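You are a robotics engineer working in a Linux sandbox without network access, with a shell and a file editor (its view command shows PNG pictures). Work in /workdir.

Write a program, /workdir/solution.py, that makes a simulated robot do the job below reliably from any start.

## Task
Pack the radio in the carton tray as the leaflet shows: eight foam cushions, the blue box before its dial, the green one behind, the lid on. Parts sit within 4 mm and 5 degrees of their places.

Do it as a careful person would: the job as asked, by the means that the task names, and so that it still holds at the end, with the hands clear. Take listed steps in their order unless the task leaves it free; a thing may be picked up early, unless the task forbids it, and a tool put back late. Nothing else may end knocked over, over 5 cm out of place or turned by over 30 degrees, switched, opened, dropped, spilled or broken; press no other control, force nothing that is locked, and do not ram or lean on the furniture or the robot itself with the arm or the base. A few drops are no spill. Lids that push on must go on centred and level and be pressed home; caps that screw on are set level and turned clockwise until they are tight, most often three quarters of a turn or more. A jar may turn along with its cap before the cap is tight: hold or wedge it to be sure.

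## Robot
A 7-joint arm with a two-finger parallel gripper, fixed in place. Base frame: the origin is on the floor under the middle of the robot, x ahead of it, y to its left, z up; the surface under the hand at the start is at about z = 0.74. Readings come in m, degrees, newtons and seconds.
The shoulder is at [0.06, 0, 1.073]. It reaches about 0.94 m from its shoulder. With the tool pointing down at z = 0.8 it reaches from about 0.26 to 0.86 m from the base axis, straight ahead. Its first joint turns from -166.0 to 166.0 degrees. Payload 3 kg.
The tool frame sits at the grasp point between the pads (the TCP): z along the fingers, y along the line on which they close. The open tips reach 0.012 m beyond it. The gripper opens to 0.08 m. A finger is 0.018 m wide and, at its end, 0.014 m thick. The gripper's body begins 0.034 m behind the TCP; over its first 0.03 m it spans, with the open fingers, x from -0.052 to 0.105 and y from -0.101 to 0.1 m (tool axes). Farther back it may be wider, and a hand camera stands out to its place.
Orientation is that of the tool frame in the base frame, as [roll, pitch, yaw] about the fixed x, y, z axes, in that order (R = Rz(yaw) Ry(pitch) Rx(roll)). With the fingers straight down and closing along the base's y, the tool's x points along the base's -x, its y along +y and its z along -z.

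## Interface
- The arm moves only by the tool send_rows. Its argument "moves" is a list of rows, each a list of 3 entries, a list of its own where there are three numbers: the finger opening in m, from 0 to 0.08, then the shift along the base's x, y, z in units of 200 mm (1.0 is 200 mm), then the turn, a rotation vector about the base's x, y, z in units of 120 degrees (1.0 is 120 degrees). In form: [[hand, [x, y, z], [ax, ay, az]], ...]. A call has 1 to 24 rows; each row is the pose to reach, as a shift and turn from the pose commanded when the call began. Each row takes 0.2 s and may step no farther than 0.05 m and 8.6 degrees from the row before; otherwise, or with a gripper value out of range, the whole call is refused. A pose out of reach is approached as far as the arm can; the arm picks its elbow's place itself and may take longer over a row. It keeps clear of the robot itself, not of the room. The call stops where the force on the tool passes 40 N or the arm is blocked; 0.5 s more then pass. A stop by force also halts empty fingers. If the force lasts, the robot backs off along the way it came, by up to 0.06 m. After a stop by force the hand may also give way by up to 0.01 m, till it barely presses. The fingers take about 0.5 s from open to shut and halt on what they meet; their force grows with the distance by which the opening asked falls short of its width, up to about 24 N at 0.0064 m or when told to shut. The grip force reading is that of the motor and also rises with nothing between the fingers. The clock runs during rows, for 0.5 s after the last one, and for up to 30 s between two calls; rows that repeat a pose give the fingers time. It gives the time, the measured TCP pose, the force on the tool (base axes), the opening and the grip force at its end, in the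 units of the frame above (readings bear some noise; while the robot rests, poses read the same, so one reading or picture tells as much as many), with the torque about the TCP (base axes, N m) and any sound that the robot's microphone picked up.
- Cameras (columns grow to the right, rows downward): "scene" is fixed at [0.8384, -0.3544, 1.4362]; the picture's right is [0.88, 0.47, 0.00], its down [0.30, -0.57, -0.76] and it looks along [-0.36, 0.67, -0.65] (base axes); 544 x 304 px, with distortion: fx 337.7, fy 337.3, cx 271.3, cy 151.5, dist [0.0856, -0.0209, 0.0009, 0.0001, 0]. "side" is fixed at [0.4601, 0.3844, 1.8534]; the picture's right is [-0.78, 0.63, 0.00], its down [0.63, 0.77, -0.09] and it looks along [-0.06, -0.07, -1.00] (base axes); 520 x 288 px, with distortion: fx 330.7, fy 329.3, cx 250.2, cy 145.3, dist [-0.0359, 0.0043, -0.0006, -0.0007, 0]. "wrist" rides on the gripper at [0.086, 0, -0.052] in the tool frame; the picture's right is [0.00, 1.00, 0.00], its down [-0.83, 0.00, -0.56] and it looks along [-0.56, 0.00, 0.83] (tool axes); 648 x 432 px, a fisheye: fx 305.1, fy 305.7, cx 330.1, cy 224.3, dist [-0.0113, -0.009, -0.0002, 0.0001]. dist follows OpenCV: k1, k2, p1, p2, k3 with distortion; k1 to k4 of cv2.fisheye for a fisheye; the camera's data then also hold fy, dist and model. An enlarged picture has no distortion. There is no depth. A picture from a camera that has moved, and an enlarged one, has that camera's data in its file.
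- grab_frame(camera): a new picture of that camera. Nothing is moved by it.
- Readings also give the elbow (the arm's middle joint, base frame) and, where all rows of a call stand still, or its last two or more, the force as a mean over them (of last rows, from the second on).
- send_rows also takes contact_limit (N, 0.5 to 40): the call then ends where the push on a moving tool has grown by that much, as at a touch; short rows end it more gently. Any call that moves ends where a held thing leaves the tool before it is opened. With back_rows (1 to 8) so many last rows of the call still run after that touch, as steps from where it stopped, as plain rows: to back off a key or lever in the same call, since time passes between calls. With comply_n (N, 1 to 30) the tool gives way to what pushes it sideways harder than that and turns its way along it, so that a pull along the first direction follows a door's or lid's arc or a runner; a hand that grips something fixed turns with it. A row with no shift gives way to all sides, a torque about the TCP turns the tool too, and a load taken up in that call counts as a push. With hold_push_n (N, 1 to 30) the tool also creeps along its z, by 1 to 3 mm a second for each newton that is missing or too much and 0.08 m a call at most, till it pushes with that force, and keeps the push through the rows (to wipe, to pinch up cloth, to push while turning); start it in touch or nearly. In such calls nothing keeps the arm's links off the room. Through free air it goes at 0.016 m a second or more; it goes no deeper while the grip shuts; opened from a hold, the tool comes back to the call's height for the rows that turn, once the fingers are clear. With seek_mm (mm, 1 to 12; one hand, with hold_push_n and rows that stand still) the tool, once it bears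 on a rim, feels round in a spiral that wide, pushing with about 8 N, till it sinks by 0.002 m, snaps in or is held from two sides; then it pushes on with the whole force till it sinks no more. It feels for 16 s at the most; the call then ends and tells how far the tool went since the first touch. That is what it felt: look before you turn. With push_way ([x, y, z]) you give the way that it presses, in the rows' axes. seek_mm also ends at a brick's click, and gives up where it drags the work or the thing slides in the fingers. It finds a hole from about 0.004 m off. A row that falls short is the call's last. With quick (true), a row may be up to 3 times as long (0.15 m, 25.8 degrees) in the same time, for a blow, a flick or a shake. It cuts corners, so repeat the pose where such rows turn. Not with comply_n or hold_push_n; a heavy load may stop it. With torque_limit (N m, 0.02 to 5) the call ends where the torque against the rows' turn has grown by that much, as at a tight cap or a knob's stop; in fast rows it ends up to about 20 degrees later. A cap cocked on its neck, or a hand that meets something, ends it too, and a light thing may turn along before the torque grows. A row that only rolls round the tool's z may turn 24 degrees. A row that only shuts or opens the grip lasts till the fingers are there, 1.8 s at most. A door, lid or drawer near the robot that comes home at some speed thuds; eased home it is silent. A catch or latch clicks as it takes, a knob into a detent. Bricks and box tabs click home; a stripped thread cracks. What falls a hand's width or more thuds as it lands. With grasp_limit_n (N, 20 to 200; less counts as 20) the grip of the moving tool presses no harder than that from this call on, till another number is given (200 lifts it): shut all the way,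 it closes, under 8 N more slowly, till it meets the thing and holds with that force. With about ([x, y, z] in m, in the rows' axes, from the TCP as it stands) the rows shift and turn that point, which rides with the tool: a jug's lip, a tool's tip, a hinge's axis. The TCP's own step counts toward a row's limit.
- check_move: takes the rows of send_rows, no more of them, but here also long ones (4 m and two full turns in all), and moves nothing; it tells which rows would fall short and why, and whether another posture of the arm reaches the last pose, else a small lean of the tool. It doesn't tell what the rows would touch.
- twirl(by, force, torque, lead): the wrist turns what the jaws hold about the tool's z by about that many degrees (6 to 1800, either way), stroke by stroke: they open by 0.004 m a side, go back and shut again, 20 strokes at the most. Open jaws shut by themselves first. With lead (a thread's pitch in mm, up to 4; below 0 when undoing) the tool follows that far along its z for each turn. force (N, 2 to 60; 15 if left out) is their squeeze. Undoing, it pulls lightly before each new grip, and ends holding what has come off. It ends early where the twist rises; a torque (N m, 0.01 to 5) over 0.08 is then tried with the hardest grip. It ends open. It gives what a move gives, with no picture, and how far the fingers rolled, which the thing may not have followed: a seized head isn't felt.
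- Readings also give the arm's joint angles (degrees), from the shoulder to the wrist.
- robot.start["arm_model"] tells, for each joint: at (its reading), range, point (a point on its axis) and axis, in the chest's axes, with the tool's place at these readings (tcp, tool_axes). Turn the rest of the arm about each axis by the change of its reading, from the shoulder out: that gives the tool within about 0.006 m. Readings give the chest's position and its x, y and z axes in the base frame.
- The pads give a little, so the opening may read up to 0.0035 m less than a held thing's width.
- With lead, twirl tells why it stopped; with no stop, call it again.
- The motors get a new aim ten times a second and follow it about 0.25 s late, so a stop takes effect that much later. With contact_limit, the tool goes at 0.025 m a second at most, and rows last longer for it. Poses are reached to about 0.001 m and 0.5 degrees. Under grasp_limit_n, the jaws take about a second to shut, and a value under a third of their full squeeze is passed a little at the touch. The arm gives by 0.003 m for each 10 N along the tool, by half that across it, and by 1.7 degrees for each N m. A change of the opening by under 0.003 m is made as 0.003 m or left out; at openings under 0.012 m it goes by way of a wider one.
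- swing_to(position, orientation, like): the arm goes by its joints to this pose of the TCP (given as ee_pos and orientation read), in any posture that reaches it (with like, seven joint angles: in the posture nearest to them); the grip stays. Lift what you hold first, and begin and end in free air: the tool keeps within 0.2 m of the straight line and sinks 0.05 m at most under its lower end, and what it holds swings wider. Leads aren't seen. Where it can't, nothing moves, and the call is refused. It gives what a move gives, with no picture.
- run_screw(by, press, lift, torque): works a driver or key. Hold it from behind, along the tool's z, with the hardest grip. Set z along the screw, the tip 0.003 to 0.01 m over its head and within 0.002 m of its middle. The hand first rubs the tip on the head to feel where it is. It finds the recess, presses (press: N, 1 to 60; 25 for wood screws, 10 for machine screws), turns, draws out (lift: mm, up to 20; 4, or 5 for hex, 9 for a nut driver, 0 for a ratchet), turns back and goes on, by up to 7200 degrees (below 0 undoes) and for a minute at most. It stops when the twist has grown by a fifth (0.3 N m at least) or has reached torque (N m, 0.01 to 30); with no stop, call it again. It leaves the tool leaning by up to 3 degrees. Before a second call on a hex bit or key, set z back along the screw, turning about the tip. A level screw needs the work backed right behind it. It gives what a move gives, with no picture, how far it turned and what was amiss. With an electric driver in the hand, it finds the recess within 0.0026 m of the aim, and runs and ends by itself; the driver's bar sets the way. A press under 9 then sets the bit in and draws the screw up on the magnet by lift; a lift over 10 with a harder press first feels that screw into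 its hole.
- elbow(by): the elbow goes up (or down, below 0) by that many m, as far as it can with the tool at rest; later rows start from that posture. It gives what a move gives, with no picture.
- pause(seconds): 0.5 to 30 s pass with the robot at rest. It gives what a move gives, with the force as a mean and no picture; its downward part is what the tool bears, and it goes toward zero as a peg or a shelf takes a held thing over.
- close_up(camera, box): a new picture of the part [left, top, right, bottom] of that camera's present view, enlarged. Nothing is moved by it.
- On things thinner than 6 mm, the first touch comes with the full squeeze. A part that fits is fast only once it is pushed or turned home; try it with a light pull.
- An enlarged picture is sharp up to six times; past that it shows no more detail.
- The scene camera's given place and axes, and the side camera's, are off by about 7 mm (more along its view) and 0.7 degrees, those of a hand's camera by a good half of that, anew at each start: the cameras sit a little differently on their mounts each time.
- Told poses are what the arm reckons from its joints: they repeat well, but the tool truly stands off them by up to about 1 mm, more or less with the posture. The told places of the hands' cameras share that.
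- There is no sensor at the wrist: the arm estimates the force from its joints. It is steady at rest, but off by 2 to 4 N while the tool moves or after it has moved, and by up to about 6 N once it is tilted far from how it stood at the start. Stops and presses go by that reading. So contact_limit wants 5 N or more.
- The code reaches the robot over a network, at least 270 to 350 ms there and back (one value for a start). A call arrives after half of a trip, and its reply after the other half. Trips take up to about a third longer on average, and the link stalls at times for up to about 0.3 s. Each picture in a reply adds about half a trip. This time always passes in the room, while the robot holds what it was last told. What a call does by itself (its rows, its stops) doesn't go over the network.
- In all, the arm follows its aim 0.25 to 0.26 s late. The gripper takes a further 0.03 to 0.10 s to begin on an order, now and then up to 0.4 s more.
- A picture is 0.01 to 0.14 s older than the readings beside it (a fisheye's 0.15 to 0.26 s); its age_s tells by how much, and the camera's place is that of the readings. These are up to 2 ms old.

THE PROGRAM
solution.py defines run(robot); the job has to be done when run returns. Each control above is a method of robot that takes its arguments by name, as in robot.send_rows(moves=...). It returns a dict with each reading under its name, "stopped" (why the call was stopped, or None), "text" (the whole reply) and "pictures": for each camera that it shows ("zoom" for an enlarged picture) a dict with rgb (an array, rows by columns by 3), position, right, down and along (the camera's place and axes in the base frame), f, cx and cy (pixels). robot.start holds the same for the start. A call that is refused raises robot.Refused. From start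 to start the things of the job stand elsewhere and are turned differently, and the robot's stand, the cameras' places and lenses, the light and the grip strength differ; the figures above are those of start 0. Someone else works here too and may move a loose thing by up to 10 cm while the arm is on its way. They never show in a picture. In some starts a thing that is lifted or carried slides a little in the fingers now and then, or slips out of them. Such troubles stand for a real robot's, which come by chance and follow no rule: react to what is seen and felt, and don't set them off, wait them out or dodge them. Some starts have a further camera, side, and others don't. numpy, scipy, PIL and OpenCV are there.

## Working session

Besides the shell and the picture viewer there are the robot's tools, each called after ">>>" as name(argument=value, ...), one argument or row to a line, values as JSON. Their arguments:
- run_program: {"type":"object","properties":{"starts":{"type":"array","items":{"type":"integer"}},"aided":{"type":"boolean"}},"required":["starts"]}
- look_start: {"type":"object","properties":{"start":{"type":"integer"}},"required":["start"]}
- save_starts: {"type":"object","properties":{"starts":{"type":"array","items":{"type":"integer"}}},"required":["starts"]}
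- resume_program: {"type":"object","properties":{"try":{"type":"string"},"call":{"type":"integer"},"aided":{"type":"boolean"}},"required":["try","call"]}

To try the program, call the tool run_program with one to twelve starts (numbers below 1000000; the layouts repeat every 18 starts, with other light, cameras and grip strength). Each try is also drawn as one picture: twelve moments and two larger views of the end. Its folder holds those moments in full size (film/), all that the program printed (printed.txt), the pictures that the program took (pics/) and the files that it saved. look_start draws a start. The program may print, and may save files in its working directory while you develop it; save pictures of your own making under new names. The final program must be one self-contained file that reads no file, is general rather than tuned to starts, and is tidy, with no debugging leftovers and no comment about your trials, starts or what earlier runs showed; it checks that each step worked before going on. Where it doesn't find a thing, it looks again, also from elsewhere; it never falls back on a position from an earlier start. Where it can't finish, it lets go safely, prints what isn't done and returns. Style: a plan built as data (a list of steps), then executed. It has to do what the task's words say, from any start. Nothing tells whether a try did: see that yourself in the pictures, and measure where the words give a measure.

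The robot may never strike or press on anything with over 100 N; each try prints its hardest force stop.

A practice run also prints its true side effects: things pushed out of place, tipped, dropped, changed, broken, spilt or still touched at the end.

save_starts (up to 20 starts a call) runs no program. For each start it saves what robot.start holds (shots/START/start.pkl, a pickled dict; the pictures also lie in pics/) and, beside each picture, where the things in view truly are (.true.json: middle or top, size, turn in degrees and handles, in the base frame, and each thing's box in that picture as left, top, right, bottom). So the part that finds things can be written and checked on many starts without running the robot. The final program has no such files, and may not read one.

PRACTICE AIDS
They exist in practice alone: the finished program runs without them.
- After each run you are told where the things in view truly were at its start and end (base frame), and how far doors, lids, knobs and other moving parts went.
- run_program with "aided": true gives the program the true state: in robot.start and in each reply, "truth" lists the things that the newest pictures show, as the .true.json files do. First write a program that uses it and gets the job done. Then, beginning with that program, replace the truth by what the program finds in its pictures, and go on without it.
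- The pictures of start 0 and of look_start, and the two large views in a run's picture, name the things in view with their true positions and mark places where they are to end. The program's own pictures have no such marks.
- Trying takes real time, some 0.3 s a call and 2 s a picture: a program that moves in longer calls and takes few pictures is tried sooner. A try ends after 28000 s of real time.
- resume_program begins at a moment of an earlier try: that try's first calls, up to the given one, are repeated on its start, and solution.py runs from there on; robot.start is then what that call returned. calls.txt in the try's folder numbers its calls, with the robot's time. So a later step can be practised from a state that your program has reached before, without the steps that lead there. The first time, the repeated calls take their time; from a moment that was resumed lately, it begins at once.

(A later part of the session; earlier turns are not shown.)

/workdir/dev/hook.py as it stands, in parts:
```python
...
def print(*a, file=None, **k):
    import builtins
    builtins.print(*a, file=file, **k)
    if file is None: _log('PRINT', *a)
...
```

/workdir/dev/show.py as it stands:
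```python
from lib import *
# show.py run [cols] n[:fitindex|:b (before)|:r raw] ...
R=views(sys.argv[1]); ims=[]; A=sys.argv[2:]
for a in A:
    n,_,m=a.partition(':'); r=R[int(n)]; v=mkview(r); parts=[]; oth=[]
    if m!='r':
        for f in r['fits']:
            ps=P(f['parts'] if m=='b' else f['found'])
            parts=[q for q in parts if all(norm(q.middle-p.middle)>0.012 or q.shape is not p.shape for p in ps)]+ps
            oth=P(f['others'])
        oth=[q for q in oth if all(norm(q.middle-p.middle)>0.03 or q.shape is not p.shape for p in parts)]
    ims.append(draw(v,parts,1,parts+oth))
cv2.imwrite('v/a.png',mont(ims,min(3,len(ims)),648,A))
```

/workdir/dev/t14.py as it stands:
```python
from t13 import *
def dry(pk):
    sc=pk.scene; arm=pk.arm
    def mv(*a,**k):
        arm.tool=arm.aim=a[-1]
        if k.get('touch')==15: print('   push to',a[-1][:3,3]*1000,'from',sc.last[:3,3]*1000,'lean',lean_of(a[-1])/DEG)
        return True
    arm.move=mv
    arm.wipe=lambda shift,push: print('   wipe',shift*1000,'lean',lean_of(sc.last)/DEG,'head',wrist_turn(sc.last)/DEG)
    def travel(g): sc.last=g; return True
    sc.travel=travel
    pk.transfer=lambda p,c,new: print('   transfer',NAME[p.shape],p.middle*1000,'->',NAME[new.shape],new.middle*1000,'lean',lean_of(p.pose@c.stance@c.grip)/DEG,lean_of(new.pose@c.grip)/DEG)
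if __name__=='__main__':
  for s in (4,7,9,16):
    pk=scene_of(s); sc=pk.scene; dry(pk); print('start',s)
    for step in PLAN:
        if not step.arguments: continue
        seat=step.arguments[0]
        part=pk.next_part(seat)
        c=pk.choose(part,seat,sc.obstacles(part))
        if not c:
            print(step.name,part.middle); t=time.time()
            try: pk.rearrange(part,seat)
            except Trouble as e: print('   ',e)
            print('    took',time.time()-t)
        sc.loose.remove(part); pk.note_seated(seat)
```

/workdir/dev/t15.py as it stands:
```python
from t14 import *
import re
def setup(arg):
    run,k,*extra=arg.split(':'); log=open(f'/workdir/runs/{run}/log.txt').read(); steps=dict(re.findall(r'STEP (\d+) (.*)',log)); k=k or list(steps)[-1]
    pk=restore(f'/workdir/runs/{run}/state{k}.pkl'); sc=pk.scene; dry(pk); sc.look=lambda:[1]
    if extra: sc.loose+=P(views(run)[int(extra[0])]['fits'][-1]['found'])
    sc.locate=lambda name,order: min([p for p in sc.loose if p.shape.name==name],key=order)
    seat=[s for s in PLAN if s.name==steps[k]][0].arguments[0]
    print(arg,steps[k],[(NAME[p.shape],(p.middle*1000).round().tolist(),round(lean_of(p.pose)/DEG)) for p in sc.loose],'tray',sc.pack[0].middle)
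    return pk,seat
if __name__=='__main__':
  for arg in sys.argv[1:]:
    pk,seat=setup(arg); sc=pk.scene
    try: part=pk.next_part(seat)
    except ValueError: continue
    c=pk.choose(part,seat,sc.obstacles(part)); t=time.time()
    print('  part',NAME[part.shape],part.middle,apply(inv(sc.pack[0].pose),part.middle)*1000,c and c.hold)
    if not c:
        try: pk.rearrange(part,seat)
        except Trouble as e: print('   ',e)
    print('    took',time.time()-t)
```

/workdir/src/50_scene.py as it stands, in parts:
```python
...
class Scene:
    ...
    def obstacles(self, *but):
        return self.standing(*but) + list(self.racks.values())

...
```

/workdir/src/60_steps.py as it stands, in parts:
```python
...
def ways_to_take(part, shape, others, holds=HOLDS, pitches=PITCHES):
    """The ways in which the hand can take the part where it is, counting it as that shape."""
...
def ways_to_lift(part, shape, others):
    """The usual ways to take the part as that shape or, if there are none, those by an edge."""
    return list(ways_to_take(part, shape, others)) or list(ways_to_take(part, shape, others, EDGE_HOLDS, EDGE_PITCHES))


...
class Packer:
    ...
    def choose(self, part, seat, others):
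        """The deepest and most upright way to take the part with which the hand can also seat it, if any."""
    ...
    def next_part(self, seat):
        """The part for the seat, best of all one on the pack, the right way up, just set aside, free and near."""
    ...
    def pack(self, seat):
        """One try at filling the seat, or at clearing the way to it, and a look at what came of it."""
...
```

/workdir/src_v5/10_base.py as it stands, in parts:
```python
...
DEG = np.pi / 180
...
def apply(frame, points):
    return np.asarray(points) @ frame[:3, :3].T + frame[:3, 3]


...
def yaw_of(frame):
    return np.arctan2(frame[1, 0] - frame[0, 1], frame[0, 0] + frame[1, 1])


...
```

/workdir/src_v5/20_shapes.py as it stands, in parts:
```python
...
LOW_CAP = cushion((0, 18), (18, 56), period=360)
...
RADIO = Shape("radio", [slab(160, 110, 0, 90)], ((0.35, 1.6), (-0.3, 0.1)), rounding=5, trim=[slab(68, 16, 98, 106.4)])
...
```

```bash
cd /workdir/dev; cat > t30.py <<'E'
from t15 import *
pk,seat=setup('045_start87:'); sc=pk.scene
part=pk.next_part(seat); print(NAME[part.shape],apply(inv(sc.pack[0].pose),part.middle)*1000,yaw_of(inv(sc.pack[0].pose)@part.pose)/DEG,[(NAME[p.shape],(apply(inv(sc.pack[0].pose),p.middle)*1000).round().tolist()) for p in sc.pack])
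radio=[p for p in sc.loose if p.shape is RADIO]
for o in (sc.obstacles(part),sc.obstacles(part,*radio)):
    print(len(list(ways_to_take(part,LOW_CAP,o))),len(ways_to_lift(part,LOW_CAP,o)),pk.choose(part,seat,o) is not None)
if radio: print('radio',len(ways_to_lift(radio[0],RADIO,sc.obstacles(radio[0]))))
E
python t30.py | cut -c1-420; cd ..; n=$(grep -o "v[0-9]*+[0-9]* inspect" runs/045_start87/log.txt | tail -1 | sed -E 's/v([0-9]+)\+([0-9]+).*/\1 \2/'); python dev/show.py 045_start87 $n
```

```text
045_start87: low cushion 4 [('high', [703.0, 322.0, 774.0], 0), ('high', [799.0, 325.0, 776.0], 0), ('blue', [608.0, -415.0, 811.0], 0), ('high', [696.0, 414.0, 778.0], 0), ('lid', [791.0, -340.0, 761.0], 0), ('high', [800.0, 232.0, 778.0], 0), ('green', [607.0, -458.0, 809.0], 0), ('radio', [607.0, -127.0, 805.0], 8), ('low', [737.0, -94.0, 770.0], 1)] tray [ 0.73 -0.04  0.76]
low [-54.42  11.83  30.05] -85.1665704800564 [('tray', [0.0, 0.0, 17.0]), ('low', [70.0, -46.0, 32.0]), ('low', [71.0, 46.0, 32.0]), ('low', [-71.0, -46.0, 32.0])]
1 1 False
35 35 True
radio 20
```

View /workdir/v/a.png

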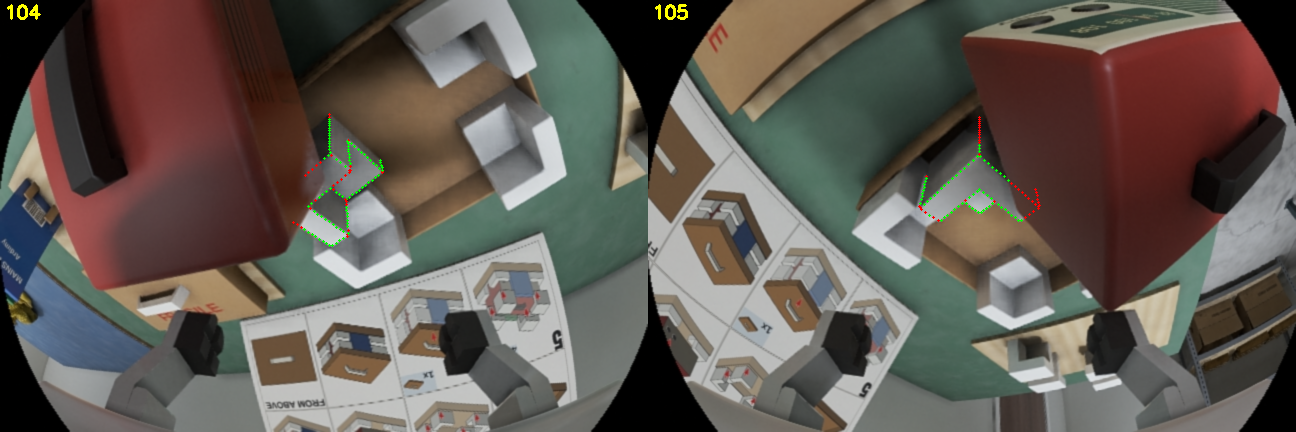

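```bash
cd /workdir && ls && wc -l src/*.py && grep -n "is_in_the_way" -r src
```

```text
build.sh
dev
pics
runs
shots
solution.py
src
src_v1
src_v2
src_v3
src_v4
src_v5
start0
v
  107 src/10_base.py
  135 src/20_shapes.py
  331 src/30_vision.py
  143 src/40_arm.py
  287 src/50_scene.py
  481 src/60_steps.py
 1484 total
src/60_steps.py:123:    def is_in_the_way(self, part):
src/60_steps.py:336:            merits = self.is_in_the_way(part), part.shape is seat.shape, part is self.set_aside, free
src/60_steps.py:365:        strays = [part for part in scene.loose if self.is_in_the_way(part) and part.shape.name != seat.shape.name]
```

```bash
cd /workdir && sed -n 1,520p src/60_steps.py
```

```text
# ---------------------------------------------------------------- picking and placing

# In millimetres and degrees in the part's frame: where the fingertips go and their heading, the width that they
# meet and their opening beside it, and the offset from the seat to which the part is lowered. A cushion goes down
# aside of its seat and is then slid home. A box that is held deep slides the last bit between the fingers.
Hold = namedtuple("Hold", "tips heading width opening offset", defaults=[None])
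HOLDS = {
    LOW_CAP: [Hold((10, -19, 38), 0, 18, 32, (3.5, 0, -1.5)), Hold((-19, 10, 38), 90, 18, 32, (0, 3.5, -1.5))],
    HIGH_CAP: [Hold((2, 0, 41), 0, 56, 68, (-3.5, -8.5, 1.5)), Hold((0, 2, 41), 90, 56, 68, (-8.5, -3.5, 1.5))],
    RADIO: [Hold((0, 0, 93), 0, 16, 34, (0, 0, -1.5))],
    LID: [Hold((0, 0, 30), 0, 16.5, 36, (0, 0, -3))],
    **dict.fromkeys(BOXES, [Hold((0, 0, 97), 0, 15, 27, (0, 0, 13)), Hold((0, 0, 111), 0, 15, 27, (0, 0, -1))]),
    **dict.fromkeys(LYING[::2], [Hold((0, 0, 1.5), 90, 76, 80)]),
    **dict.fromkeys(LYING[1::2], [Hold((0, 0, 52), 90, 15, 36)]),
}
# Holds on an edge, by which a part that has fallen over is stood up again.
EDGE_HOLDS = {
    LOW_CAP: [Hold((-19, 0, 32), 0, 56, 68), Hold((0, -19, 32), 90, 56, 68)],
    HIGH_CAP: [Hold((19, 0, 32), 0, 56, 68), Hold((0, 19, 32), 90, 56, 68), Hold((-19, 0, 32), 0, 56, 68)],
    **dict.fromkeys(BOXES, [Hold((0, 9, 85), 90, 76, 80), Hold((26, 0, 92), 0, 15, 36)]),
}
PITCHES = np.arange(-35, 36, 5) * DEG
EDGE_PITCHES = np.arange(-65, 66, 5) * DEG
LIGHT_GRIP, FULL_GRIP = 20, 200
PUSH_GAP = 8 * MM

# A seat's place is x, y, z and yaw on its base part; on the way down, the robot looks at each of the heights.
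Seat = namedtuple("Seat", "shape base place heights")
# A way to take a part as that shape: the shape's pose in the part's frame, and the tool's pose in the shape's.
Choice = namedtuple("Choice", "shape stance hold grip")


def grip_pose(hold, flip, pitch):
    """The tool's pose in the part's frame, with the fingertips' lowest edge where the hold has it."""
    rise = 12 * MM * np.cos(pitch) + 9 * MM * abs(np.sin(pitch))
    return tool_at(np.multiply(hold.tips, MM) + (0, 0, rise), hold.heading * DEG + flip, pitch)


def backed_off(tool, distance):
    """The pose from which the tool comes down as steeply as it can without its pads sweeping sideways."""
    return pose(distance * unit(np.array([0, 0, 1]) - tool[2, 1] * tool[:3, 1])) @ tool


def awkwardness(tools):
    """In degrees of lean; a wrist turned far and an arm that is nearly straight count as well."""
    return sum((lean_of(tool) + abs(wrist_turn(tool) + 30 * DEG) / 20) / DEG
               + max(norm(wrist_of(tool)[0] - SHOULDER) - 0.68, 0) / MM for tool in tools)


def has_room(tool, hold, obstacles):
    """Whether the hand can come down there; it doesn't lean far out beyond the parts, where other things stand."""
    overhang = -tool[:2, 2] @ unit(tool[:2, 3] - SHOULDER[:2])
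    return (overhang < 0.6 and all(reachable(raised(tool, height)) for height in (0, 0.14))
            and is_clear([tool], hold.opening * MM, obstacles, 1.5 * MM, 0.5 * MM))


def ways_to_take(part, shape, others, holds=HOLDS, pitches=PITCHES):
    """The ways in which the hand can take the part where it is, counting it as that shape."""
    options = itertools.product(stances(part, shape), holds.get(shape, []), (0, np.pi), pitches)
    for stance, hold, flip, pitch in options:
        grip = grip_pose(hold, flip, pitch)
        if has_room(stance @ grip, hold, [part, *others]):
            yield Choice(shape, inv(part.pose) @ stance, hold, grip)


def ways_to_lift(part, shape, others):
    """The usual ways to take the part as that shape or, if there are none, those by an edge."""
    return list(ways_to_take(part, shape, others)) or list(ways_to_take(part, shape, others, EDGE_HOLDS, EDGE_PITCHES))


def ways_to_press(part, others):
    """Poses of the tool with its shut fingers on top of the part, towards the corner that is nearest to the robot."""
    corner = min(apply(part.pose, corners_of(part.shape.body)), key=lambda corner: norm(corner - SHOULDER))
    point = corner + 0.3 * (apply(part.pose, (0, 0, part.shape.size[2])) - corner)
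    for turn, pitch in itertools.product(range(0, 360, 15), range(-45, 46, 15)):
        tool = grip_pose(Hold(point / MM, 0, 0, 0), turn * DEG, pitch * DEG)
        if (reachable(tool) and is_clear([raised(tool, -4 * MM)], 0, others, 3 * MM, 0)
                and is_clear([raised(tool, 4 * MM)], 0, [part], 0, 0)):
            yield tool


def ways_to_push(part, way, depth, obstacles, turns=(0, 180)):
    """Poses of the tool with its shut fingers a gap behind the part, their tips at most that deep under its top."""
    height = max(part.top - depth, part.outline[:, 2].min() + 4 * MM) + 12 * MM
    for lean, turn in itertools.product((0, 10 * DEG, 20 * DEG, 30 * DEG), turns):
        tool = tool_at((*part.middle[:2], height), np.arctan2(way[1], way[0]) + turn * DEG)
        tool[:3, :3] = pose(turn=lean * towards(bearing(part.middle) - 90 * DEG))[:3, :3] @ tool[:3, :3]
        fingers = apply(tool, finger_points(0))
        outline = part.outline[part.outline[:, 2] > fingers[:, 2].min() - 4 * MM]
        overlap = np.max(fingers[fingers[:, 2] < part.top] @ way) - np.min(outline @ way)
        tool = pose(-(overlap + PUSH_GAP) * way) @ tool
        if reachable(raised(tool, HOVER)) and reachable(tool) and is_clear([tool], 0, obstacles, 2 * MM, 2 * MM):
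            yield tool


def way_to(part, places, others):
    """The least awkward way to take the part and one of the places, the earlier the better, to set it down at."""
    choices = ways_to_lift(part, places[0].shape, others) if places else []
    costs = [awkwardness([part.pose @ choice.stance @ choice.grip]) for choice in choices]
    options = [(cost + lean_of(choice.grip) / DEG + rank / 4, choice, new)
               for cost, choice in zip(costs, choices) for rank, new in enumerate(places)]
    options.sort(key=lambda option: option[0])
    return next(((choice, new) for _, choice, new in options if has_room(new.pose @ choice.grip, choice.hold, others)),
                None)


class Packer:
    def __init__(self, robot, shapes):
        self.scene = Scene(robot, shapes)
        self.arm = self.scene.arm
        self.seated = {}
        self.tucks = Counter()
        self.dial_known = False
        self.set_aside = None

    def packed(self, shape):
        return next(part for part in self.scene.pack if part.shape is shape)

    def seat_pose(self, seat, offset=(0, 0, 0)):
        x, y, z, yaw = seat.place
        return self.packed(seat.base).pose @ upright(x * MM, y * MM, z * MM, yaw * DEG) @ pose(np.multiply(offset, MM))

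    def is_in_the_way(self, part):
        """Whether the loose part lies on the pack, or is the lid and lies aslant on something."""
        return self.scene.is_on_pack(part) or part.shape is LID and lean_of(part.pose) > 6 * DEG

    def choose(self, part, seat, others):
        """The deepest and most upright way to take the part with which the hand can also seat it, if any."""
        def ends(choice):
            return part.pose @ choice.stance @ choice.grip, self.seat_pose(seat, choice.hold.offset) @ choice.grip

        choices = sorted(ways_to_take(part, seat.shape, others),
                         key=lambda choice: (choice.hold.tips[2], awkwardness(ends(choice))))
        return next((choice for choice in choices if has_room(ends(choice)[1], choice.hold, others)), None)

    def free_places(self, shape, others):
        """Parts of that shape as they could stand where others have stood, far from the table's edge first."""
        places = [old for old in self.scene.places if old.shape in (RADIO, LID, *CAPS)]
        for old in sorted(places, key=lambda old: -self.scene.depth(old.middle)):
            for turn in np.arange(0, 360, 30) * DEG:
                new = Part(shape, old.pose @ upright(0, 0, 0, turn))
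                if old.spans(new.outline, 12 * MM).all() and not touches(new.outline, others, 7 * MM, 0):
                    yield new

    def transfer(self, part, choice, new):
        if self.pick(part, choice):
            self.set_down(new.pose)

    def rearrange(self, part, seat):
        """Brings a part that can't go to the seat from where it is, or as it lies, a step closer to that."""
        others = self.scene.obstacles(part)
        goals = [new for new in self.free_places(seat.shape, others) if self.choose(new, seat, others)]
        way = way_to(part, goals, others)
        if not way and ways_to_lift(part, part.shape, others):
            stopovers = (new for new in self.free_places(part.shape, others) if way_to(new, goals, others))
            way = way_to(part, list(itertools.islice(stopovers, 12)), others)
        if way:
            self.transfer(part, *way)
        elif not (part.shape.size[2] < 30 * MM and self.drag(part, others) or self.push(part, others)):
            raise Trouble(f"the {part.shape.name} can't be gripped where it is")

    def shoves(self, part, others):
        """Shifts over free table after which the hand could take the part: short ones, towards the robot first."""
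        headings = bearing(part.middle) + np.pi + np.array(sorted(range(-180, 180, 15), key=abs)) * DEG
        grips = (HOLDS, [0]), (HOLDS, PITCHES[1::3]), (EDGE_HOLDS, EDGE_PITCHES[1::3])
        for grip, distance, heading in itertools.product(grips, (0.04, 0.07, 0.1, 0.14), headings):
            shift = distance * towards(heading)
            new, = moved([part], pose(shift))
            if (self.scene.depth(new.middle) >= min(self.scene.depth(part.middle), 0)
                    and not any(touches(part.outline + share * shift, others, share * 8 * MM, 0) for share in (0.5, 1))
                    and any(ways_to_take(new, new.shape, others, *grip))):
                yield shift

    def drag(self, part, others):
        """Draws a part that is out of reach into the open with the fingertips on its top. Tells if there was a way."""
        tools = sorted(ways_to_press(part, others), key=lambda tool: awkwardness([tool]))
        for shift, tool in ((shift, tool) for shift in self.shoves(part, others) for tool in tools):
            end = raised(pose(shift) @ tool, -4 * MM)
            if reachable(end) and is_clear([end], 0, others, 3 * MM, 0):
                self.arm.opening = 0
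                if self.scene.travel(raised(tool, 0.025)):
                    self.arm.move(raised(tool, -10 * MM), touch=6)
                    self.arm.wipe(shift, push=7)
                    part.pose = pose(shift) @ part.pose
                self.arm.move(raised(self.arm.aim, HOVER))
                return True
        return False

    def push(self, part, others):
        """Pushes a part into the open from behind. Tells if there was a way."""
        for shift in self.shoves(part, others):
            tools = ways_to_push(part, unit(shift), 0.036, [part, *others], range(0, 360, 45))
            for tool in sorted(tools, key=lambda tool: awkwardness([tool])):
                end = pose(shift + PUSH_GAP * unit(shift)) @ tool
                if reachable(end) and is_clear(waypoints(tool, end, 0.02), 0, others, 3 * MM, 2 * MM):
                    self.arm.opening = 0
                    if self.scene.travel(raised(tool, HOVER)) and self.arm.move(tool, touch=6):
                        self.arm.move(end, touch=15)
                        part.pose = pose(self.arm.tool[:3, 3] - tool[:3, 3] - PUSH_GAP * unit(shift)) @ part.pose
                    self.arm.move(raised(pose(-PUSH_GAP / 2 * unit(shift)) @ self.arm.aim, HOVER), step=0.02)
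                    return True
        return False

    def pick(self, part, choice):
        """Takes a last look from just over the part, grips and lifts it. Tells whether it is held."""
        scene, arm, hold = self.scene, self.arm, choice.hold
        arm.opening = hold.opening * MM
        if not scene.travel(backed_off(part.pose @ choice.stance @ choice.grip, HOVER)):
            return False
        found = fit(scene.look(), [part], scene.standing(part), CLOSELY)
        if found.edges < GOOD_SCORE:
            return False
        part.pose = found.parts[0].pose
        taken = Part(choice.shape, part.pose @ choice.stance)
        grasp = taken.pose @ choice.grip
        if arm.move(backed_off(grasp, HOVER - 5 * MM)) and arm.move(grasp, touch=8):
            arm.set_fingers(0, grasp_limit_n=LIGHT_GRIP if part.shape in BOXES + LYING else FULL_GRIP)
            if 0.35 < arm.width / MM / hold.width < 1.2:
                scene.take(part, taken, hold.width * MM)
                arm.move(raised(arm.aim, 0.035), step=0.012)
                return True
        arm.set_fingers(hold.opening * MM)
        arm.move(backed_off(arm.aim, HOVER))
        return False

    def lower(self, seat, hold):
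        """Takes the held part down to its seat, looking at it and at the pack on the way. Tells if it got there."""
        scene, arm = self.scene, self.arm
        *aside, bottom = hold.offset

        def tool_for(height):
            return self.seat_pose(seat, (*aside, height)) @ scene.grip

        scene.carry(tool_for(seat.heights[0]))
        for height, next_height in zip(seat.heights, (*seat.heights[1:], bottom)):
            views = scene.look()
            if not (scene.see_held(views)
                    and (seat.shape is LID or scene.see_group(views, scene.pack, (UNMOVED, LEVEL)))):
                break
            if not (arm.move(tool_for(height)) and arm.move(tool_for(next_height), touch=6)):
                break
        if arm.tool[2, 3] < tool_for(bottom + 10)[2, 3]:
            return True
        arm.move(raised(arm.aim, tool_for(seat.heights[0])[2, 3] - arm.aim[2, 3]), step=0.02)
        return False

    def settle(self, seat, hold):
        """Brings the lowered part home and eases the grip."""
        scene, arm = self.scene, self.arm

        def tool_for(along, across):
            tool = self.seat_pose(seat, (across, along, 0) if hold.heading else (along, across, 0)) @ scene.grip
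            return raised(tool, arm.aim[2, 3] - tool[2, 3])

        arm.loaded = False
        if seat.shape is LOW_CAP:
            arm.move(tool_for(-2, -2), step=0.002)
        elif seat.shape is HIGH_CAP:
            # The wall's inner face, 10 mm from the middle, is kept at the radio while the foam swells.
            widths = np.linspace(arm.width / MM, 48, 7)
            tools = [tool_for(-0.5, -10 * (1 - width / hold.width)) for width in widths]
            arm.move(tools[0], step=0.001)
            arm.send(np.repeat(tools[1:], 4, axis=0), np.repeat(widths[1:] * MM, 4))
            arm.move(tool_for(2.5, -1.4), step=0.001)
            arm.send([arm.aim] * 12, np.repeat([52, 56, 62], 4) * MM)
            arm.move(tool_for(2.5, 3.8), tool_for(2.5, 0), step=0.001)
        elif seat.shape in BOXES:
            arm.send([arm.aim] * 5, [(hold.width + 2) * MM] * 5)

    def set_down(self, place):
        scene, arm = self.scene, self.arm
        scene.carry(raised(place @ scene.grip, HOVER))
        scene.see_held(scene.look())
        arm.move(raised(place @ scene.grip, HOVER / 2))
        arm.move(raised(place @ scene.grip, TABLE_Z - BOARD_Z - 2 * MM), touch=6)
        self.set_aside = scene.let_go()
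        scene.loose.append(self.set_aside)

    def put_back(self, hold):
        """Sets the held part down on the nearest free place that the hand can take it to."""
        scene, others = self.scene, self.scene.obstacles()
        places = [new.pose for new in self.free_places(scene.held.shape, others)
                  if has_room(new.pose @ scene.grip, hold, others)]
        if not places:
            raise Trouble(f"there is no place to put the {scene.held.shape.name}")
        self.set_down(min(places, key=lambda place: norm(place @ scene.grip - self.arm.aim)))

    def seat_error(self, part, seat):
        """How far the part is off the seat, as a share of what is allowed."""
        errors = [inv(self.seat_pose(seat)) @ stance for stance in stances(part, seat.shape)]
        return min([max(norm(error[:3, 3]) / (3 * MM), norm(turn_of(error)) / (3.5 * DEG)) for error in errors])

    def is_seated(self, seat, views):
        """Whether the part is seen on its seat, or is hidden. A cushion seen very near its seat counts as on it."""
        part = self.seated[seat]
        others = self.scene.standing(part)
        if judge(views, [part], others).count < 60:
            return True
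        found = fit_warily(views, [part], others, (CLOSELY, LEVEL), part.pose)
        if found.score < 0.45 or self.seat_error(found.parts[0], seat) > 1:
            return False
        part.pose = levelled(found.parts[0].pose, part.pose[2, 3])
        if part.shape in CAPS and self.seat_error(part, seat) < 0.3:
            part.pose = self.seat_pose(seat)
        return True

    def review(self):
        """Looks over the pack. A part that isn't on its seat counts as loose again, as does one that covers it."""
        scene = self.scene
        self.arm.opening = WIDE_OPEN
        views = scene.see_pack(pitch=-30 if scene.pack[-1].shape is LID else -10)
        if self.dial_known:
            scene.see_group(views, [part for part in scene.pack if part.shape in (RADIO, HIGH_CAP)], (CLOSELY, LEVEL))
        seats = [seat for seat in self.seated if seat.base is (RADIO if self.dial_known else TRAY)]
        lost = [seat for seat in seats if not self.is_seated(seat, views) and not self.is_seated(
            seat, scene.look_round(self.seated[seat].middle, 0.22, yaw_of(self.seated[seat].pose), (-30, -15, 0)))]
        for seat in seats:
            if seat in lost or lost and seat.shape in (RADIO, LID):
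                scene.pack.remove(self.seated[seat])
                scene.loose.append(self.seated.pop(seat))

    def take_off(self, part):
        """Takes a loose part that lies on the pack away to a free place."""
        part = self.scene.inspect(part)
        if part:
            others = self.scene.obstacles(part)
            way = way_to(part, list(self.free_places(part.shape, others)), others)
            if not way:
                raise Trouble(f"the {part.shape.name} can't be taken off the pack")
            self.transfer(part, *way)

    def next_part(self, seat):
        """The part for the seat, best of all one on the pack, the right way up, just set aside, free and near."""
        def order(part):
            free = any(ways_to_take(part, part.shape, self.scene.obstacles(part)))
            merits = self.is_in_the_way(part), part.shape is seat.shape, part is self.set_aside, free
            return [not merit for merit in merits] + [norm(part.middle - self.seat_pose(seat)[:3, 3])]

        return self.scene.locate(seat.shape.name, order)

    def note_seated(self, seat):
        self.seated[seat] = Part(seat.shape, self.seat_pose(seat))
        self.scene.pack.append(self.seated[seat])

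    def fill(self, seat):
        part = self.next_part(seat)
        if not part:
            return
        if self.seat_error(part, seat) < 0.8:
            self.scene.loose.remove(part)
            self.note_seated(seat)
        elif not (choice := self.choose(part, seat, self.scene.obstacles(part))):
            self.rearrange(part, seat)
        elif self.pick(part, choice):
            if any(self.lower(seat, choice.hold) for _ in range(1 if seat.shape is LID else 2)):
                self.settle(seat, choice.hold)
                self.scene.let_go()
                self.note_seated(seat)
            else:
                self.put_back(choice.hold)

    def pack(self, seat):
        """One try at filling the seat, or at clearing the way to it, and a look at what came of it."""
        scene = self.scene
        strays = [part for part in scene.loose if self.is_in_the_way(part) and part.shape.name != seat.shape.name]
        try:
            if strays:
                self.take_off(max(strays, key=lambda part: part.middle[2]))
            else:
                self.fill(seat)
        except Dropped:
            last_place = scene.let_go().middle
            scene.find_pack()
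            scene.search_round(last_place, [Part(seat.shape, self.seat_pose(seat))])
        self.review()

    def proud_sides(self):
        """The high cushions' sides on which the lid would catch, each with its seat."""
        sides = [(seat, self.seat_pose(seat) @ upright(0, 0, 0, turn * DEG)) for seat in self.seated
                 for turn in (0, 90) if seat.shape is HIGH_CAP and self.tucks[seat] < 3]
        return [(seat, side) for seat, side in sides
                if apply(inv(side), self.seated[seat].outline)[:, 0].min() < -29.5 * MM]

    def tuck(self):
        """Pushes a high cushion up to the radio with the side of the shut fingers."""
        scene, arm = self.scene, self.arm
        seat, side = self.proud_sides()[0]
        self.tucks[seat] += 1
        tools = list(ways_to_push(Part(HIGH_CAP, self.seat_pose(seat)), side[:3, 0], 0.02, scene.obstacles()))
        if not tools:
            return
        outside = min(tools, key=lambda tool: awkwardness([tool]))
        arm.opening = 0
        if scene.travel(raised(outside, 0.035)):
            if arm.move(outside, touch=6):
                arm.move(pose((PUSH_GAP + 1.2 * MM) * side[:3, 0]) @ outside, step=0.001)
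                self.seated[seat].pose = self.seat_pose(seat)
            arm.move(outside, raised(outside, HOVER), step=0.01)
        self.review()

    def find_tray(self):
        self.scene.begin()

    def find_dial(self):
        """Turns the radio's frame so that its dial, the long side that isn't red, faces along -y."""
        scene, radio = self.scene, self.packed(RADIO)
        panel = np.mgrid[-65:65:27j, -55.5:-55.5:1j, 45:80:8j].reshape(3, -1).T * MM
        sides = sorted((radio.pose @ upright(0, 0, 0, turn) for turn in (0, np.pi)),
                       key=lambda side: norm(apply(side, panel.mean(axis=0)) - SHOULDER))
        for distance, side in itertools.product((0.27, 0.22, 0.33), sides):
            points = apply(side, panel)
            headings = yaw_of(side) + np.array([90, 70, 110, 50, 130]) * DEG
            for view in scene.look_at(points.mean(axis=0), distance, headings, (-10, 0)):
                red_share = np.mean(hue_of(sample(view.rgb, view.project(points)))[:, 0] > 0.22)
                if fit([view], scene.pack, scene.loose, CLOSELY).score > GOOD_SCORE and not 0.08 < red_share < 0.3:
                    radio.pose = side @ upright(0, 0, 0, np.pi * (red_share > 0.08))
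                    self.dial_known = True
                    return
        self.review()

    def has_tray(self):
        return bool(self.scene.pack)

    def knows_dial(self):
        return self.dial_known

    def is_tight(self):
        return any(seat.shape is LID for seat in self.seated) or not self.proud_sides()

    def is_filled(self, seat):
        return seat in self.seated

    def withdraw(self):
        """Sets down what is still held, right where the hand is, and lifts the hand clear."""
        if self.scene.held:
            self.arm.loaded = False
            self.arm.move(raised(self.arm.aim, BOARD_Z + 10 * MM - self.arm.aim[2, 3]), touch=6)
            self.scene.let_go()
        self.arm.move(raised(self.arm.aim, max(1.0 - self.arm.aim[2, 3], 0)))


# ---------------------------------------------------------------- the plan

Step = namedtuple("Step", "name action check arguments", defaults=[()])
CORNERS = [(-1, -1, 0), (1, -1, 90), (1, 1, 180), (-1, 1, 270)]
MOST_TRIES = 10


def packing(name, *seat):
    return Step(name, Packer.pack, Packer.is_filled, (Seat(*seat),))


PLAN = [
    Step("find the tray", Packer.find_tray, Packer.has_tray),
    *[packing(f"low cushion {number}", LOW_CAP, TRAY, (71 * x, 46 * y, 3.7, yaw), (37,))
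      for number, (x, y, yaw) in enumerate(CORNERS, 1)],
    packing("radio", RADIO, TRAY, (0, 0, 21.7, 0), (46,)),
    Step("find the dial", Packer.find_dial, Packer.knows_dial),
    packing("blue box", BLUE_BOX, RADIO, (0, -64.5, -18, 0), (116, 38)),
    packing("green box", GREEN_BOX, RADIO, (0, 64.5, -18, 180), (116, 38)),
    *[packing(f"high cushion {number}", HIGH_CAP, RADIO, (70.1 * x, 45.1 * y, 52, yaw), (46,))
      for number, (x, y, yaw) in enumerate(CORNERS, 1)],
    Step("tuck in the cushions", Packer.tuck, Packer.is_tight),
    packing("lid", LID, RADIO, (0, 0, 85.5, 0), (42,)),
]


def run(robot):
    """Works at the first step that isn't done, again if its check fails or a later one undoes it."""
    packer = Packer(robot, [TRAY] + [seat.shape for step in PLAN for seat in step.arguments])
    tries = Counter()
    try:
        while left := [step for step in PLAN if not step.check(packer, *step.arguments)]:
            step = left[0]
            tries[step] += 1
            if tries[step] > MOST_TRIES:
                raise Trouble(f"the step '{step.name}' keeps failing")
            step.action(packer, *step.arguments)
    except (Trouble, robot.Refused) as trouble:
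        print(f"Stopped because {trouble}. Not done:", ", ".join(step.name for step in left))
    packer.withdraw()
```

```bash
cd /workdir && cat src/10_base.py src/20_shapes.py src/40_arm.py
```

```text
"""Packs the radio in its carton tray: cushions, radio, boxes, cushions, lid.

Every part is found in the wrist camera's pictures by fitting the edges of a block model to it.
Poses are 4 x 4 matrices; lengths are in metres and angles in radians.
"""
import functools
import itertools
from collections import Counter, namedtuple
from dataclasses import dataclass

import cv2
import numpy as np
from numpy.linalg import inv, norm
from scipy.optimize import least_squares
from scipy.spatial.transform import Rotation

MM = 0.001
DEG = np.pi / 180
TABLE_Z = 0.74


class Trouble(Exception):
    """The job can't be finished."""


class Dropped(Exception):
    """The held part has left the fingers."""


# ---------------------------------------------------------------- geometry

def pose(shift=(0, 0, 0), turn=(0, 0, 0)):
    matrix = np.eye(4)
    matrix[:3, :3] = Rotation.from_rotvec(turn).as_matrix()
    matrix[:3, 3] = shift
    return matrix


def upright(x, y, z, yaw=0.0):
    return pose((x, y, z), (0, 0, yaw))


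def raised(frame, height):
    return pose((0, 0, height)) @ frame


def levelled(frame, height):
    return upright(*frame[:2, 3], height, yaw_of(frame))


def motion(frame, change):
    """What a change along the frame's axes (shift, turn and a stretch along y) does in the base frame."""
    return frame @ pose(change[:3], change[3:6]) @ np.diag([1, 1 + change[6], 1, 1]) @ inv(frame)


def apply(frame, points):
    return np.asarray(points) @ frame[:3, :3].T + frame[:3, 3]


def turn_of(frame):
    return Rotation.from_matrix(frame[:3, :3]).as_rotvec()


def yaw_of(frame):
    return np.arctan2(frame[1, 0] - frame[0, 1], frame[0, 0] + frame[1, 1])


def lean_of(frame):
    return np.arccos(min(abs(frame[2, 2]), 1.0))


def wrap(angle, period=2 * np.pi):
    return (angle + period / 2) % period - period / 2


def unit(vectors):
    return vectors / (norm(vectors, axis=-1, keepdims=True) + 1e-12)


def corners_of(blocks):
    return np.array([corner for low, high in blocks for corner in itertools.product(*zip(low, high))])


def block(x0, x1, y0, y1, z0, z1):
    """The lower and upper corner of a block whose bounds are given in millimetres."""
    return np.sort([[x0, y0, z0], [x1, y1, z1]], axis=0) * MM


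def slab(length, width, z0, z1):
    return block(-length / 2, length / 2, -width / 2, width / 2, z0, z1)


def inside(points, blocks):
    points = points[..., None, :]
    return ((points > blocks[:, 0]) & (points < blocks[:, 1])).all(axis=-1).any(axis=-1)


def blocked(points, eye, blocks):
    """Tells for each point whether one of the blocks lies between it and the eye."""
    rays = (eye - points + 1e-9)[:, None]
    first = (blocks[:, 0] - points[:, None]) / rays
    second = (blocks[:, 1] - points[:, None]) / rays
    enter = np.minimum(first, second).max(axis=2)
    leave = np.maximum(first, second).min(axis=2)
    return ((leave > np.maximum(enter, 0)) & (enter < 1)).any(axis=1)


# ---------------------------------------------------------------- the parts

Edges = namedtuple("Edges", "points along first second convex")


def edges_of(blocks, spacing):
    """Points on the edges of joined blocks, with each edge's direction and its two faces' normals."""
    quadrants = np.array(list(itertools.product((-1, 1), repeat=2)))
    found = []
    for (low, high), axis, corner in itertools.product(blocks, range(3), quadrants):
        axes = np.roll(np.eye(3), -axis, axis=0)
        count = int((high - low)[axis] / min(spacing, norm(high - low) / 8))
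        for number in range(count):
            point = low + (high - low) * (0.5 + np.r_[(number + 0.5) / count - 0.5, corner / 2] @ axes)
            solid = inside(point + 0.1 * MM * quadrants @ axes[1:], blocks)
            if solid.sum() in (1, 3):
                convex = solid.sum() == 1
                outward = -quadrants[solid][0] if convex else quadrants[~solid][0]
                found.append((point, axes[0], outward[0] * axes[1], outward[1] * axes[2], convex))
    return Edges(*map(np.array, zip(*found)))


class Shape:
    """A kind of part in one of the ways it can rest: blocks in a frame whose origin is under its middle.

    Its colour is a range of log(red / green) and one of log(blue / green). Its outline from above repeats after
    a turn by its period. Trim is a handle or a label on the body.
    """

    def __init__(self, name, body, colour, rounding=0.4, period=180, trim=(), soft=False):
        self.name = name
        self.soft = soft
        self.body = np.array(body)
        self.blocks = np.array([*body, *trim])
        self.size = np.ptp(np.concatenate(body), axis=0)
        self.colour = np.array(colour).T
        self.period = period * DEG
        self.edges = edges_of(self.blocks, norm(self.size) / 30)
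        shares = np.array(list(itertools.product(np.linspace(0.15, 0.85, 5), np.linspace(0.2, 0.8, 3), [1])))
        self.skin = np.concatenate([low + (high - low) * shares + (0, 0, 0.2 * MM) for low, high in body])
        shares = np.array(list(itertools.product((0.15, 0.5, 0.85), repeat=3)))
        self.core = np.concatenate([low + (high - low) * shares for low, high in body])
        on_body = inside(self.edges.points, self.body + [[-0.1 * MM], [0.1 * MM]])
        self.rounding = rounding * MM * (on_body & self.edges.convex)


def cushion(plate, walls, period):
    body = [slab(56, 56, *plate), block(-28, -10, -28, 28, *walls), block(-10, 28, -28, -10, *walls)]
    return Shape("cushion", body, ((-0.07, 0.07), (-0.1, 0.06)), rounding=1.7, period=period, soft=True)


def box(name, colour):
    """A box that stands, lies flat or lies on its edge. Lying, it has the end with the barcode towards -y."""
    ways = ((slab(76, 15, 0, 120), []),
            (slab(76, 120, 0, 15), [block(-19, 19, -48, -30, 15, 15.3)]),
            (slab(15, 120, 0, 76), [block(-7.8, 7.8, -48, -30, 19, 57)]))
    return [Shape(name, [body], colour, rounding=1, trim=label, soft=True) for body, label in ways]


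def tray_body(length, width, wall, floor, height):
    x, y = length / 2 - wall, width / 2 - wall
    ends = [block(side * x, side * length / 2, -width / 2, width / 2, floor, height) for side in (-1, 1)]
    sides = [block(-x, x, side * y, side * width / 2, floor, height) for side in (-1, 1)]
    return [slab(length, width, 0, floor)] + ends + sides


CARTON = ((0.08, 0.4), (-0.6, -0.17))
TRAY = Shape("tray", tray_body(204, 154, 2.7, 3.7, 33.6), CARTON)
LOW_CAP = cushion((0, 18), (18, 56), period=360)
HIGH_CAP = cushion((38, 56), (0, 38), period=90)
RADIO = Shape("radio", [slab(160, 110, 0, 90)], ((0.35, 1.6), (-0.3, 0.1)), rounding=5, trim=[slab(68, 16, 98, 106.4)])
BLUE_BOX, *BLUE_LYING = box("blue box", ((-1.4, -0.1), (0.15, 1.2)))
GREEN_BOX, *GREEN_LYING = box("green box", ((-1.3, -0.33), (-0.9, -0.14)))
LID = Shape("lid", [slab(207, 157, 0, 26)], CARTON,
            trim=[slab(72, 16.5, 40, 48), *(block(side * 36, side * 44.5, -8, 8, 26, 26.3) for side in (-1, 1))])
RACK = Shape("rack", [slab(76, 40, 0, 22)], CARTON)
CAPS = [LOW_CAP, HIGH_CAP]
BOXES = [BLUE_BOX, GREEN_BOX]
LYING = BLUE_LYING + GREEN_LYING
SHAPES = [TRAY, RADIO, LID] + CAPS + BOXES + LYING
QUARTER_TURNS = Rotation.create_group("O").as_rotvec()


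@dataclass(eq=False)
class Part:
    shape: Shape
    pose: np.ndarray

    @property
    def middle(self):
        return apply(self.pose, (0, 0, self.shape.size[2] / 2))

    @property
    def top(self):
        return apply(self.pose, corners_of(self.shape.body))[:, 2].max()

    @property
    def outline(self):
        return apply(self.pose, self.shape.edges.points)

    def spans(self, points, margin):
        """Which points lie over or under the part, grown by the margin."""
        return (abs(apply(inv(self.pose), points)[..., :2]) < self.shape.size[:2] / 2 + margin).all(axis=-1)


def moved(parts, move):
    return [Part(part.shape, move @ part.pose) for part in parts]


def stances(part, shape):
    """The poses in which that shape fills the same space as the part; a lying box keeps its top."""
    core = apply(part.pose, corners_of(part.shape.body + [[MM], [-MM]]))
    centred = part.pose @ pose((0, 0, part.shape.size[2] / 2))
    poses = [centred @ pose(turn=turn) @ pose((0, 0, -shape.size[2] / 2)) for turn in QUARTER_TURNS]
    if part.shape in LYING and shape in BOXES:
        poses = [stance for stance in poses if stance[:3, 2] @ part.pose[:3, 1] > 0.5]
    return [stance for stance in poses if inside(apply(inv(stance), core), shape.body).all()]


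def touches(points, parts, aside, above):
    """Whether a point is in or under one of the parts, grown by these margins."""
    growth = [(-aside, -aside, -1), (aside, aside, above)]
    return any(inside(apply(inv(part.pose), points), part.shape.blocks + growth).any() for part in parts)


def finger_blocks(opening):
    half = opening / MM / 2
    tips = [block(-9.5, 9.5, side * half, side * (half + 14), -10, 12) for side in (-1, 1)]
    return np.array(tips + [block(-11, 11, side * half, side * (half + 27), -34, -10) for side in (-1, 1)])


# The gripper's body, the camera and the wrist, in the tool's frame.
HAND = np.array([block(-52, 35, -102, 102, -100, -34), block(35, 105, -22, 22, -100, -34), slab(130, 130, -260, -100)])


# ---------------------------------------------------------------- the arm

SHOULDER = np.array([0.06, 0.0, 1.073])
FINGERS_DOWN = np.diag([-1.0, 1.0, -1.0, 1.0])
WIDE_OPEN = 0.08


def tool_at(position, heading, pitch=0.0):
    """Fingers down, the camera looking along the heading; a pitch above zero lifts the camera's side."""
    return upright(*position, heading) @ FINGERS_DOWN @ pose(turn=(0, pitch, 0))


def bearing(position):
    return np.arctan2(position[1] - SHOULDER[1], position[0] - SHOULDER[0])


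def towards(azimuth):
    return np.array([np.cos(azimuth), np.sin(azimuth), 0])


def around(azimuth, radius, height):
    return np.r_[SHOULDER[:2], height] + radius * towards(azimuth)


def wrist_turn(tool):
    """How far the last joint stands from the middle of its range."""
    return wrap(yaw_of(tool @ FINGERS_DOWN) - bearing(tool[:3, 3]) - 45 * DEG)


def wrist_of(tool):
    """The wrist's place, and the directions of the forearm and of the link after it, with the elbow upright."""
    along = tool[:3, 2]
    flange = tool[:3, 3] - SHOULDER - 0.207 * along
    forearm = unit(flange * (1, 1, 0))
    for _ in range(3):
        link = unit(forearm - (forearm @ along) * along)
        wrist = flange - 0.088 * link
        bend = np.arccos(min((wrist @ wrist + 0.393 ** 2 - 0.327 ** 2) / (2 * 0.393 * norm(wrist)), 1))
        slope = np.arcsin(unit(wrist)[2]) - bend - 12 * DEG
        forearm = np.r_[unit(wrist[:2]) * np.cos(slope), np.sin(slope)]
    return SHOULDER + wrist, forearm, link


def reachable(tool, nearest=0.28):
    """Whether the arm gets there with a bent elbow, the wrist bent the usual way and room left in the last joint."""
    wrist, forearm, link = wrist_of(tool)
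    last_joint = wrap(np.arctan2(-link @ tool[:3, 1], -link @ tool[:3, 0]) - 45 * DEG)
    return (nearest < norm(wrist - SHOULDER) < 0.713 and forearm @ tool[:3, 2] < np.cos(10 * DEG)
            and link @ towards(bearing(wrist)) > 0.1 and abs(last_joint) < 135 * DEG and -tool[2, 2] > np.cos(63 * DEG))


def waypoints(start, goal, step):
    """Poses on an arc round the robot to the goal, turning the way round that the last joint allows."""
    ends = []
    for tool in (start, goal):
        azimuth = bearing(tool[:3, 3])
        heading = wrist_turn(tool) + azimuth + 45 * DEG
        lean = turn_of(tool @ inv(tool_at((0, 0, 0), heading)))
        ends.append(np.r_[azimuth, norm(tool[:2, 3] - SHOULDER[:2]), tool[2, 3], heading, lean])
    change = ends[1] - ends[0]
    length = norm(change[:3] * (max(ends[0][1], ends[1][1]), 1, 1))
    count = int(max(length / step, (abs(change[3]) + norm(change[4:])) / (8 * DEG))) + 1
    return [pose(around(*at[:3]), at[4:]) @ tool_at((0, 0, 0), at[3]) for at in np.linspace(*ends, count + 1)[1:]]


class Arm:
    """Moves the tool to poses in the base frame.

    Rows count from the commanded pose, so that pose (aim) is kept here and checked against the readings.
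    """

    def __init__(self, robot):
        self.robot = robot
        self.read(robot.start)
        self.aim = self.tool.copy()
        self.agreed = 1
        self.opening = WIDE_OPEN
        self.loaded = False

    def read(self, reply):
        turn = Rotation.from_euler("xyz", reply["orientation"], degrees=True).as_rotvec()
        self.tool = pose(reply["ee_pos"], turn)
        self.width = reply["gripper_width"]
        self.force = np.array(reply["contact_force"])
        self.elbow = np.array(reply["elbow"])
        self.twisted = abs(reply["joint angles"][2]) > 75
        self.stopped = reply["stopped"]

    def send(self, poses, openings=None, **options):
        openings = [self.opening] * len(poses) if openings is None else openings
        rows = [[float(opening), ((to[:3, 3] - self.aim[:3, 3]) / 0.2).tolist(),
                 (turn_of(to @ inv(self.aim)) / (120 * DEG)).tolist()] for to, opening in zip(poses, openings)]
        self.opening = openings[-1]
        self.read(self.robot.send_rows(moves=rows, **options))
        self.aim = poses[-1].copy()
        arrived = not self.stopped and norm(self.tool[:3, 3] - self.aim[:3, 3]) < 6 * MM
        if not arrived:
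            self.aim, self.agreed = self.tool.copy(), 0
        if self.loaded and (self.width < 4 * MM or "left the tool" in str(self.stopped)):
            raise Dropped
        return arrived

    def move(self, *goals, step=0.04, touch=None):
        """Goes through the goals, and ends early at a push of touch newtons. Tells whether it arrived."""
        poses = [self.aim]
        for goal in goals:
            poses += waypoints(poses[-1], goal, step) + [goal]
        options = {"contact_limit": touch} if touch else {}
        for first in range(1, len(poses), 20):
            if not self.send(poses[first:first + 20], **options):
                return False
            sideways = (self.elbow - SHOULDER) @ towards(bearing(self.aim[:3, 3]) + 90 * DEG)
            if abs(sideways) > 0.12 and not touch:
                self.read(self.robot.elbow(by=0.2))
        if not self.loaded and not touch:
            self.agreed += 1
            share = max(1 / self.agreed, 0.1)
            shift = share * (self.tool[:3, 3] - self.aim[:3, 3])
            self.aim[:3, :3] = pose(turn=share * turn_of(self.tool @ inv(self.aim)))[:3, :3] @ self.aim[:3, :3]
            self.aim[:3, 3] += shift
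        return True

    def swing(self, goal):
        """Goes to a pose in free air by the joints, which also sets the elbow upright. Tells whether it arrived."""
        angles = Rotation.from_matrix(goal[:3, :3]).as_euler("xyz", degrees=True).tolist()
        posture = [float(bearing(goal[:3, 3]) / DEG), 15, 0, 95, 0, 80, 0]
        try:
            self.read(self.robot.swing_to(position=goal[:3, 3].tolist(), orientation=angles, like=posture))
        except self.robot.Refused:
            return False
        self.aim, self.agreed = self.tool.copy(), 0
        return not self.stopped

    def wipe(self, shift, push):
        """Draws the tool along by the shift while it keeps pushing downwards with that many newtons."""
        poses = [pose(share * shift) @ self.aim for share in np.r_[0, 0, 0, np.linspace(0, 1, 21)]]
        self.send(poses, hold_push_n=push, push_way=[0, 0, -1])
        self.aim, self.agreed = self.tool.copy(), 0

    def set_fingers(self, opening, **options):
        self.send([self.aim], [opening], **options)
```

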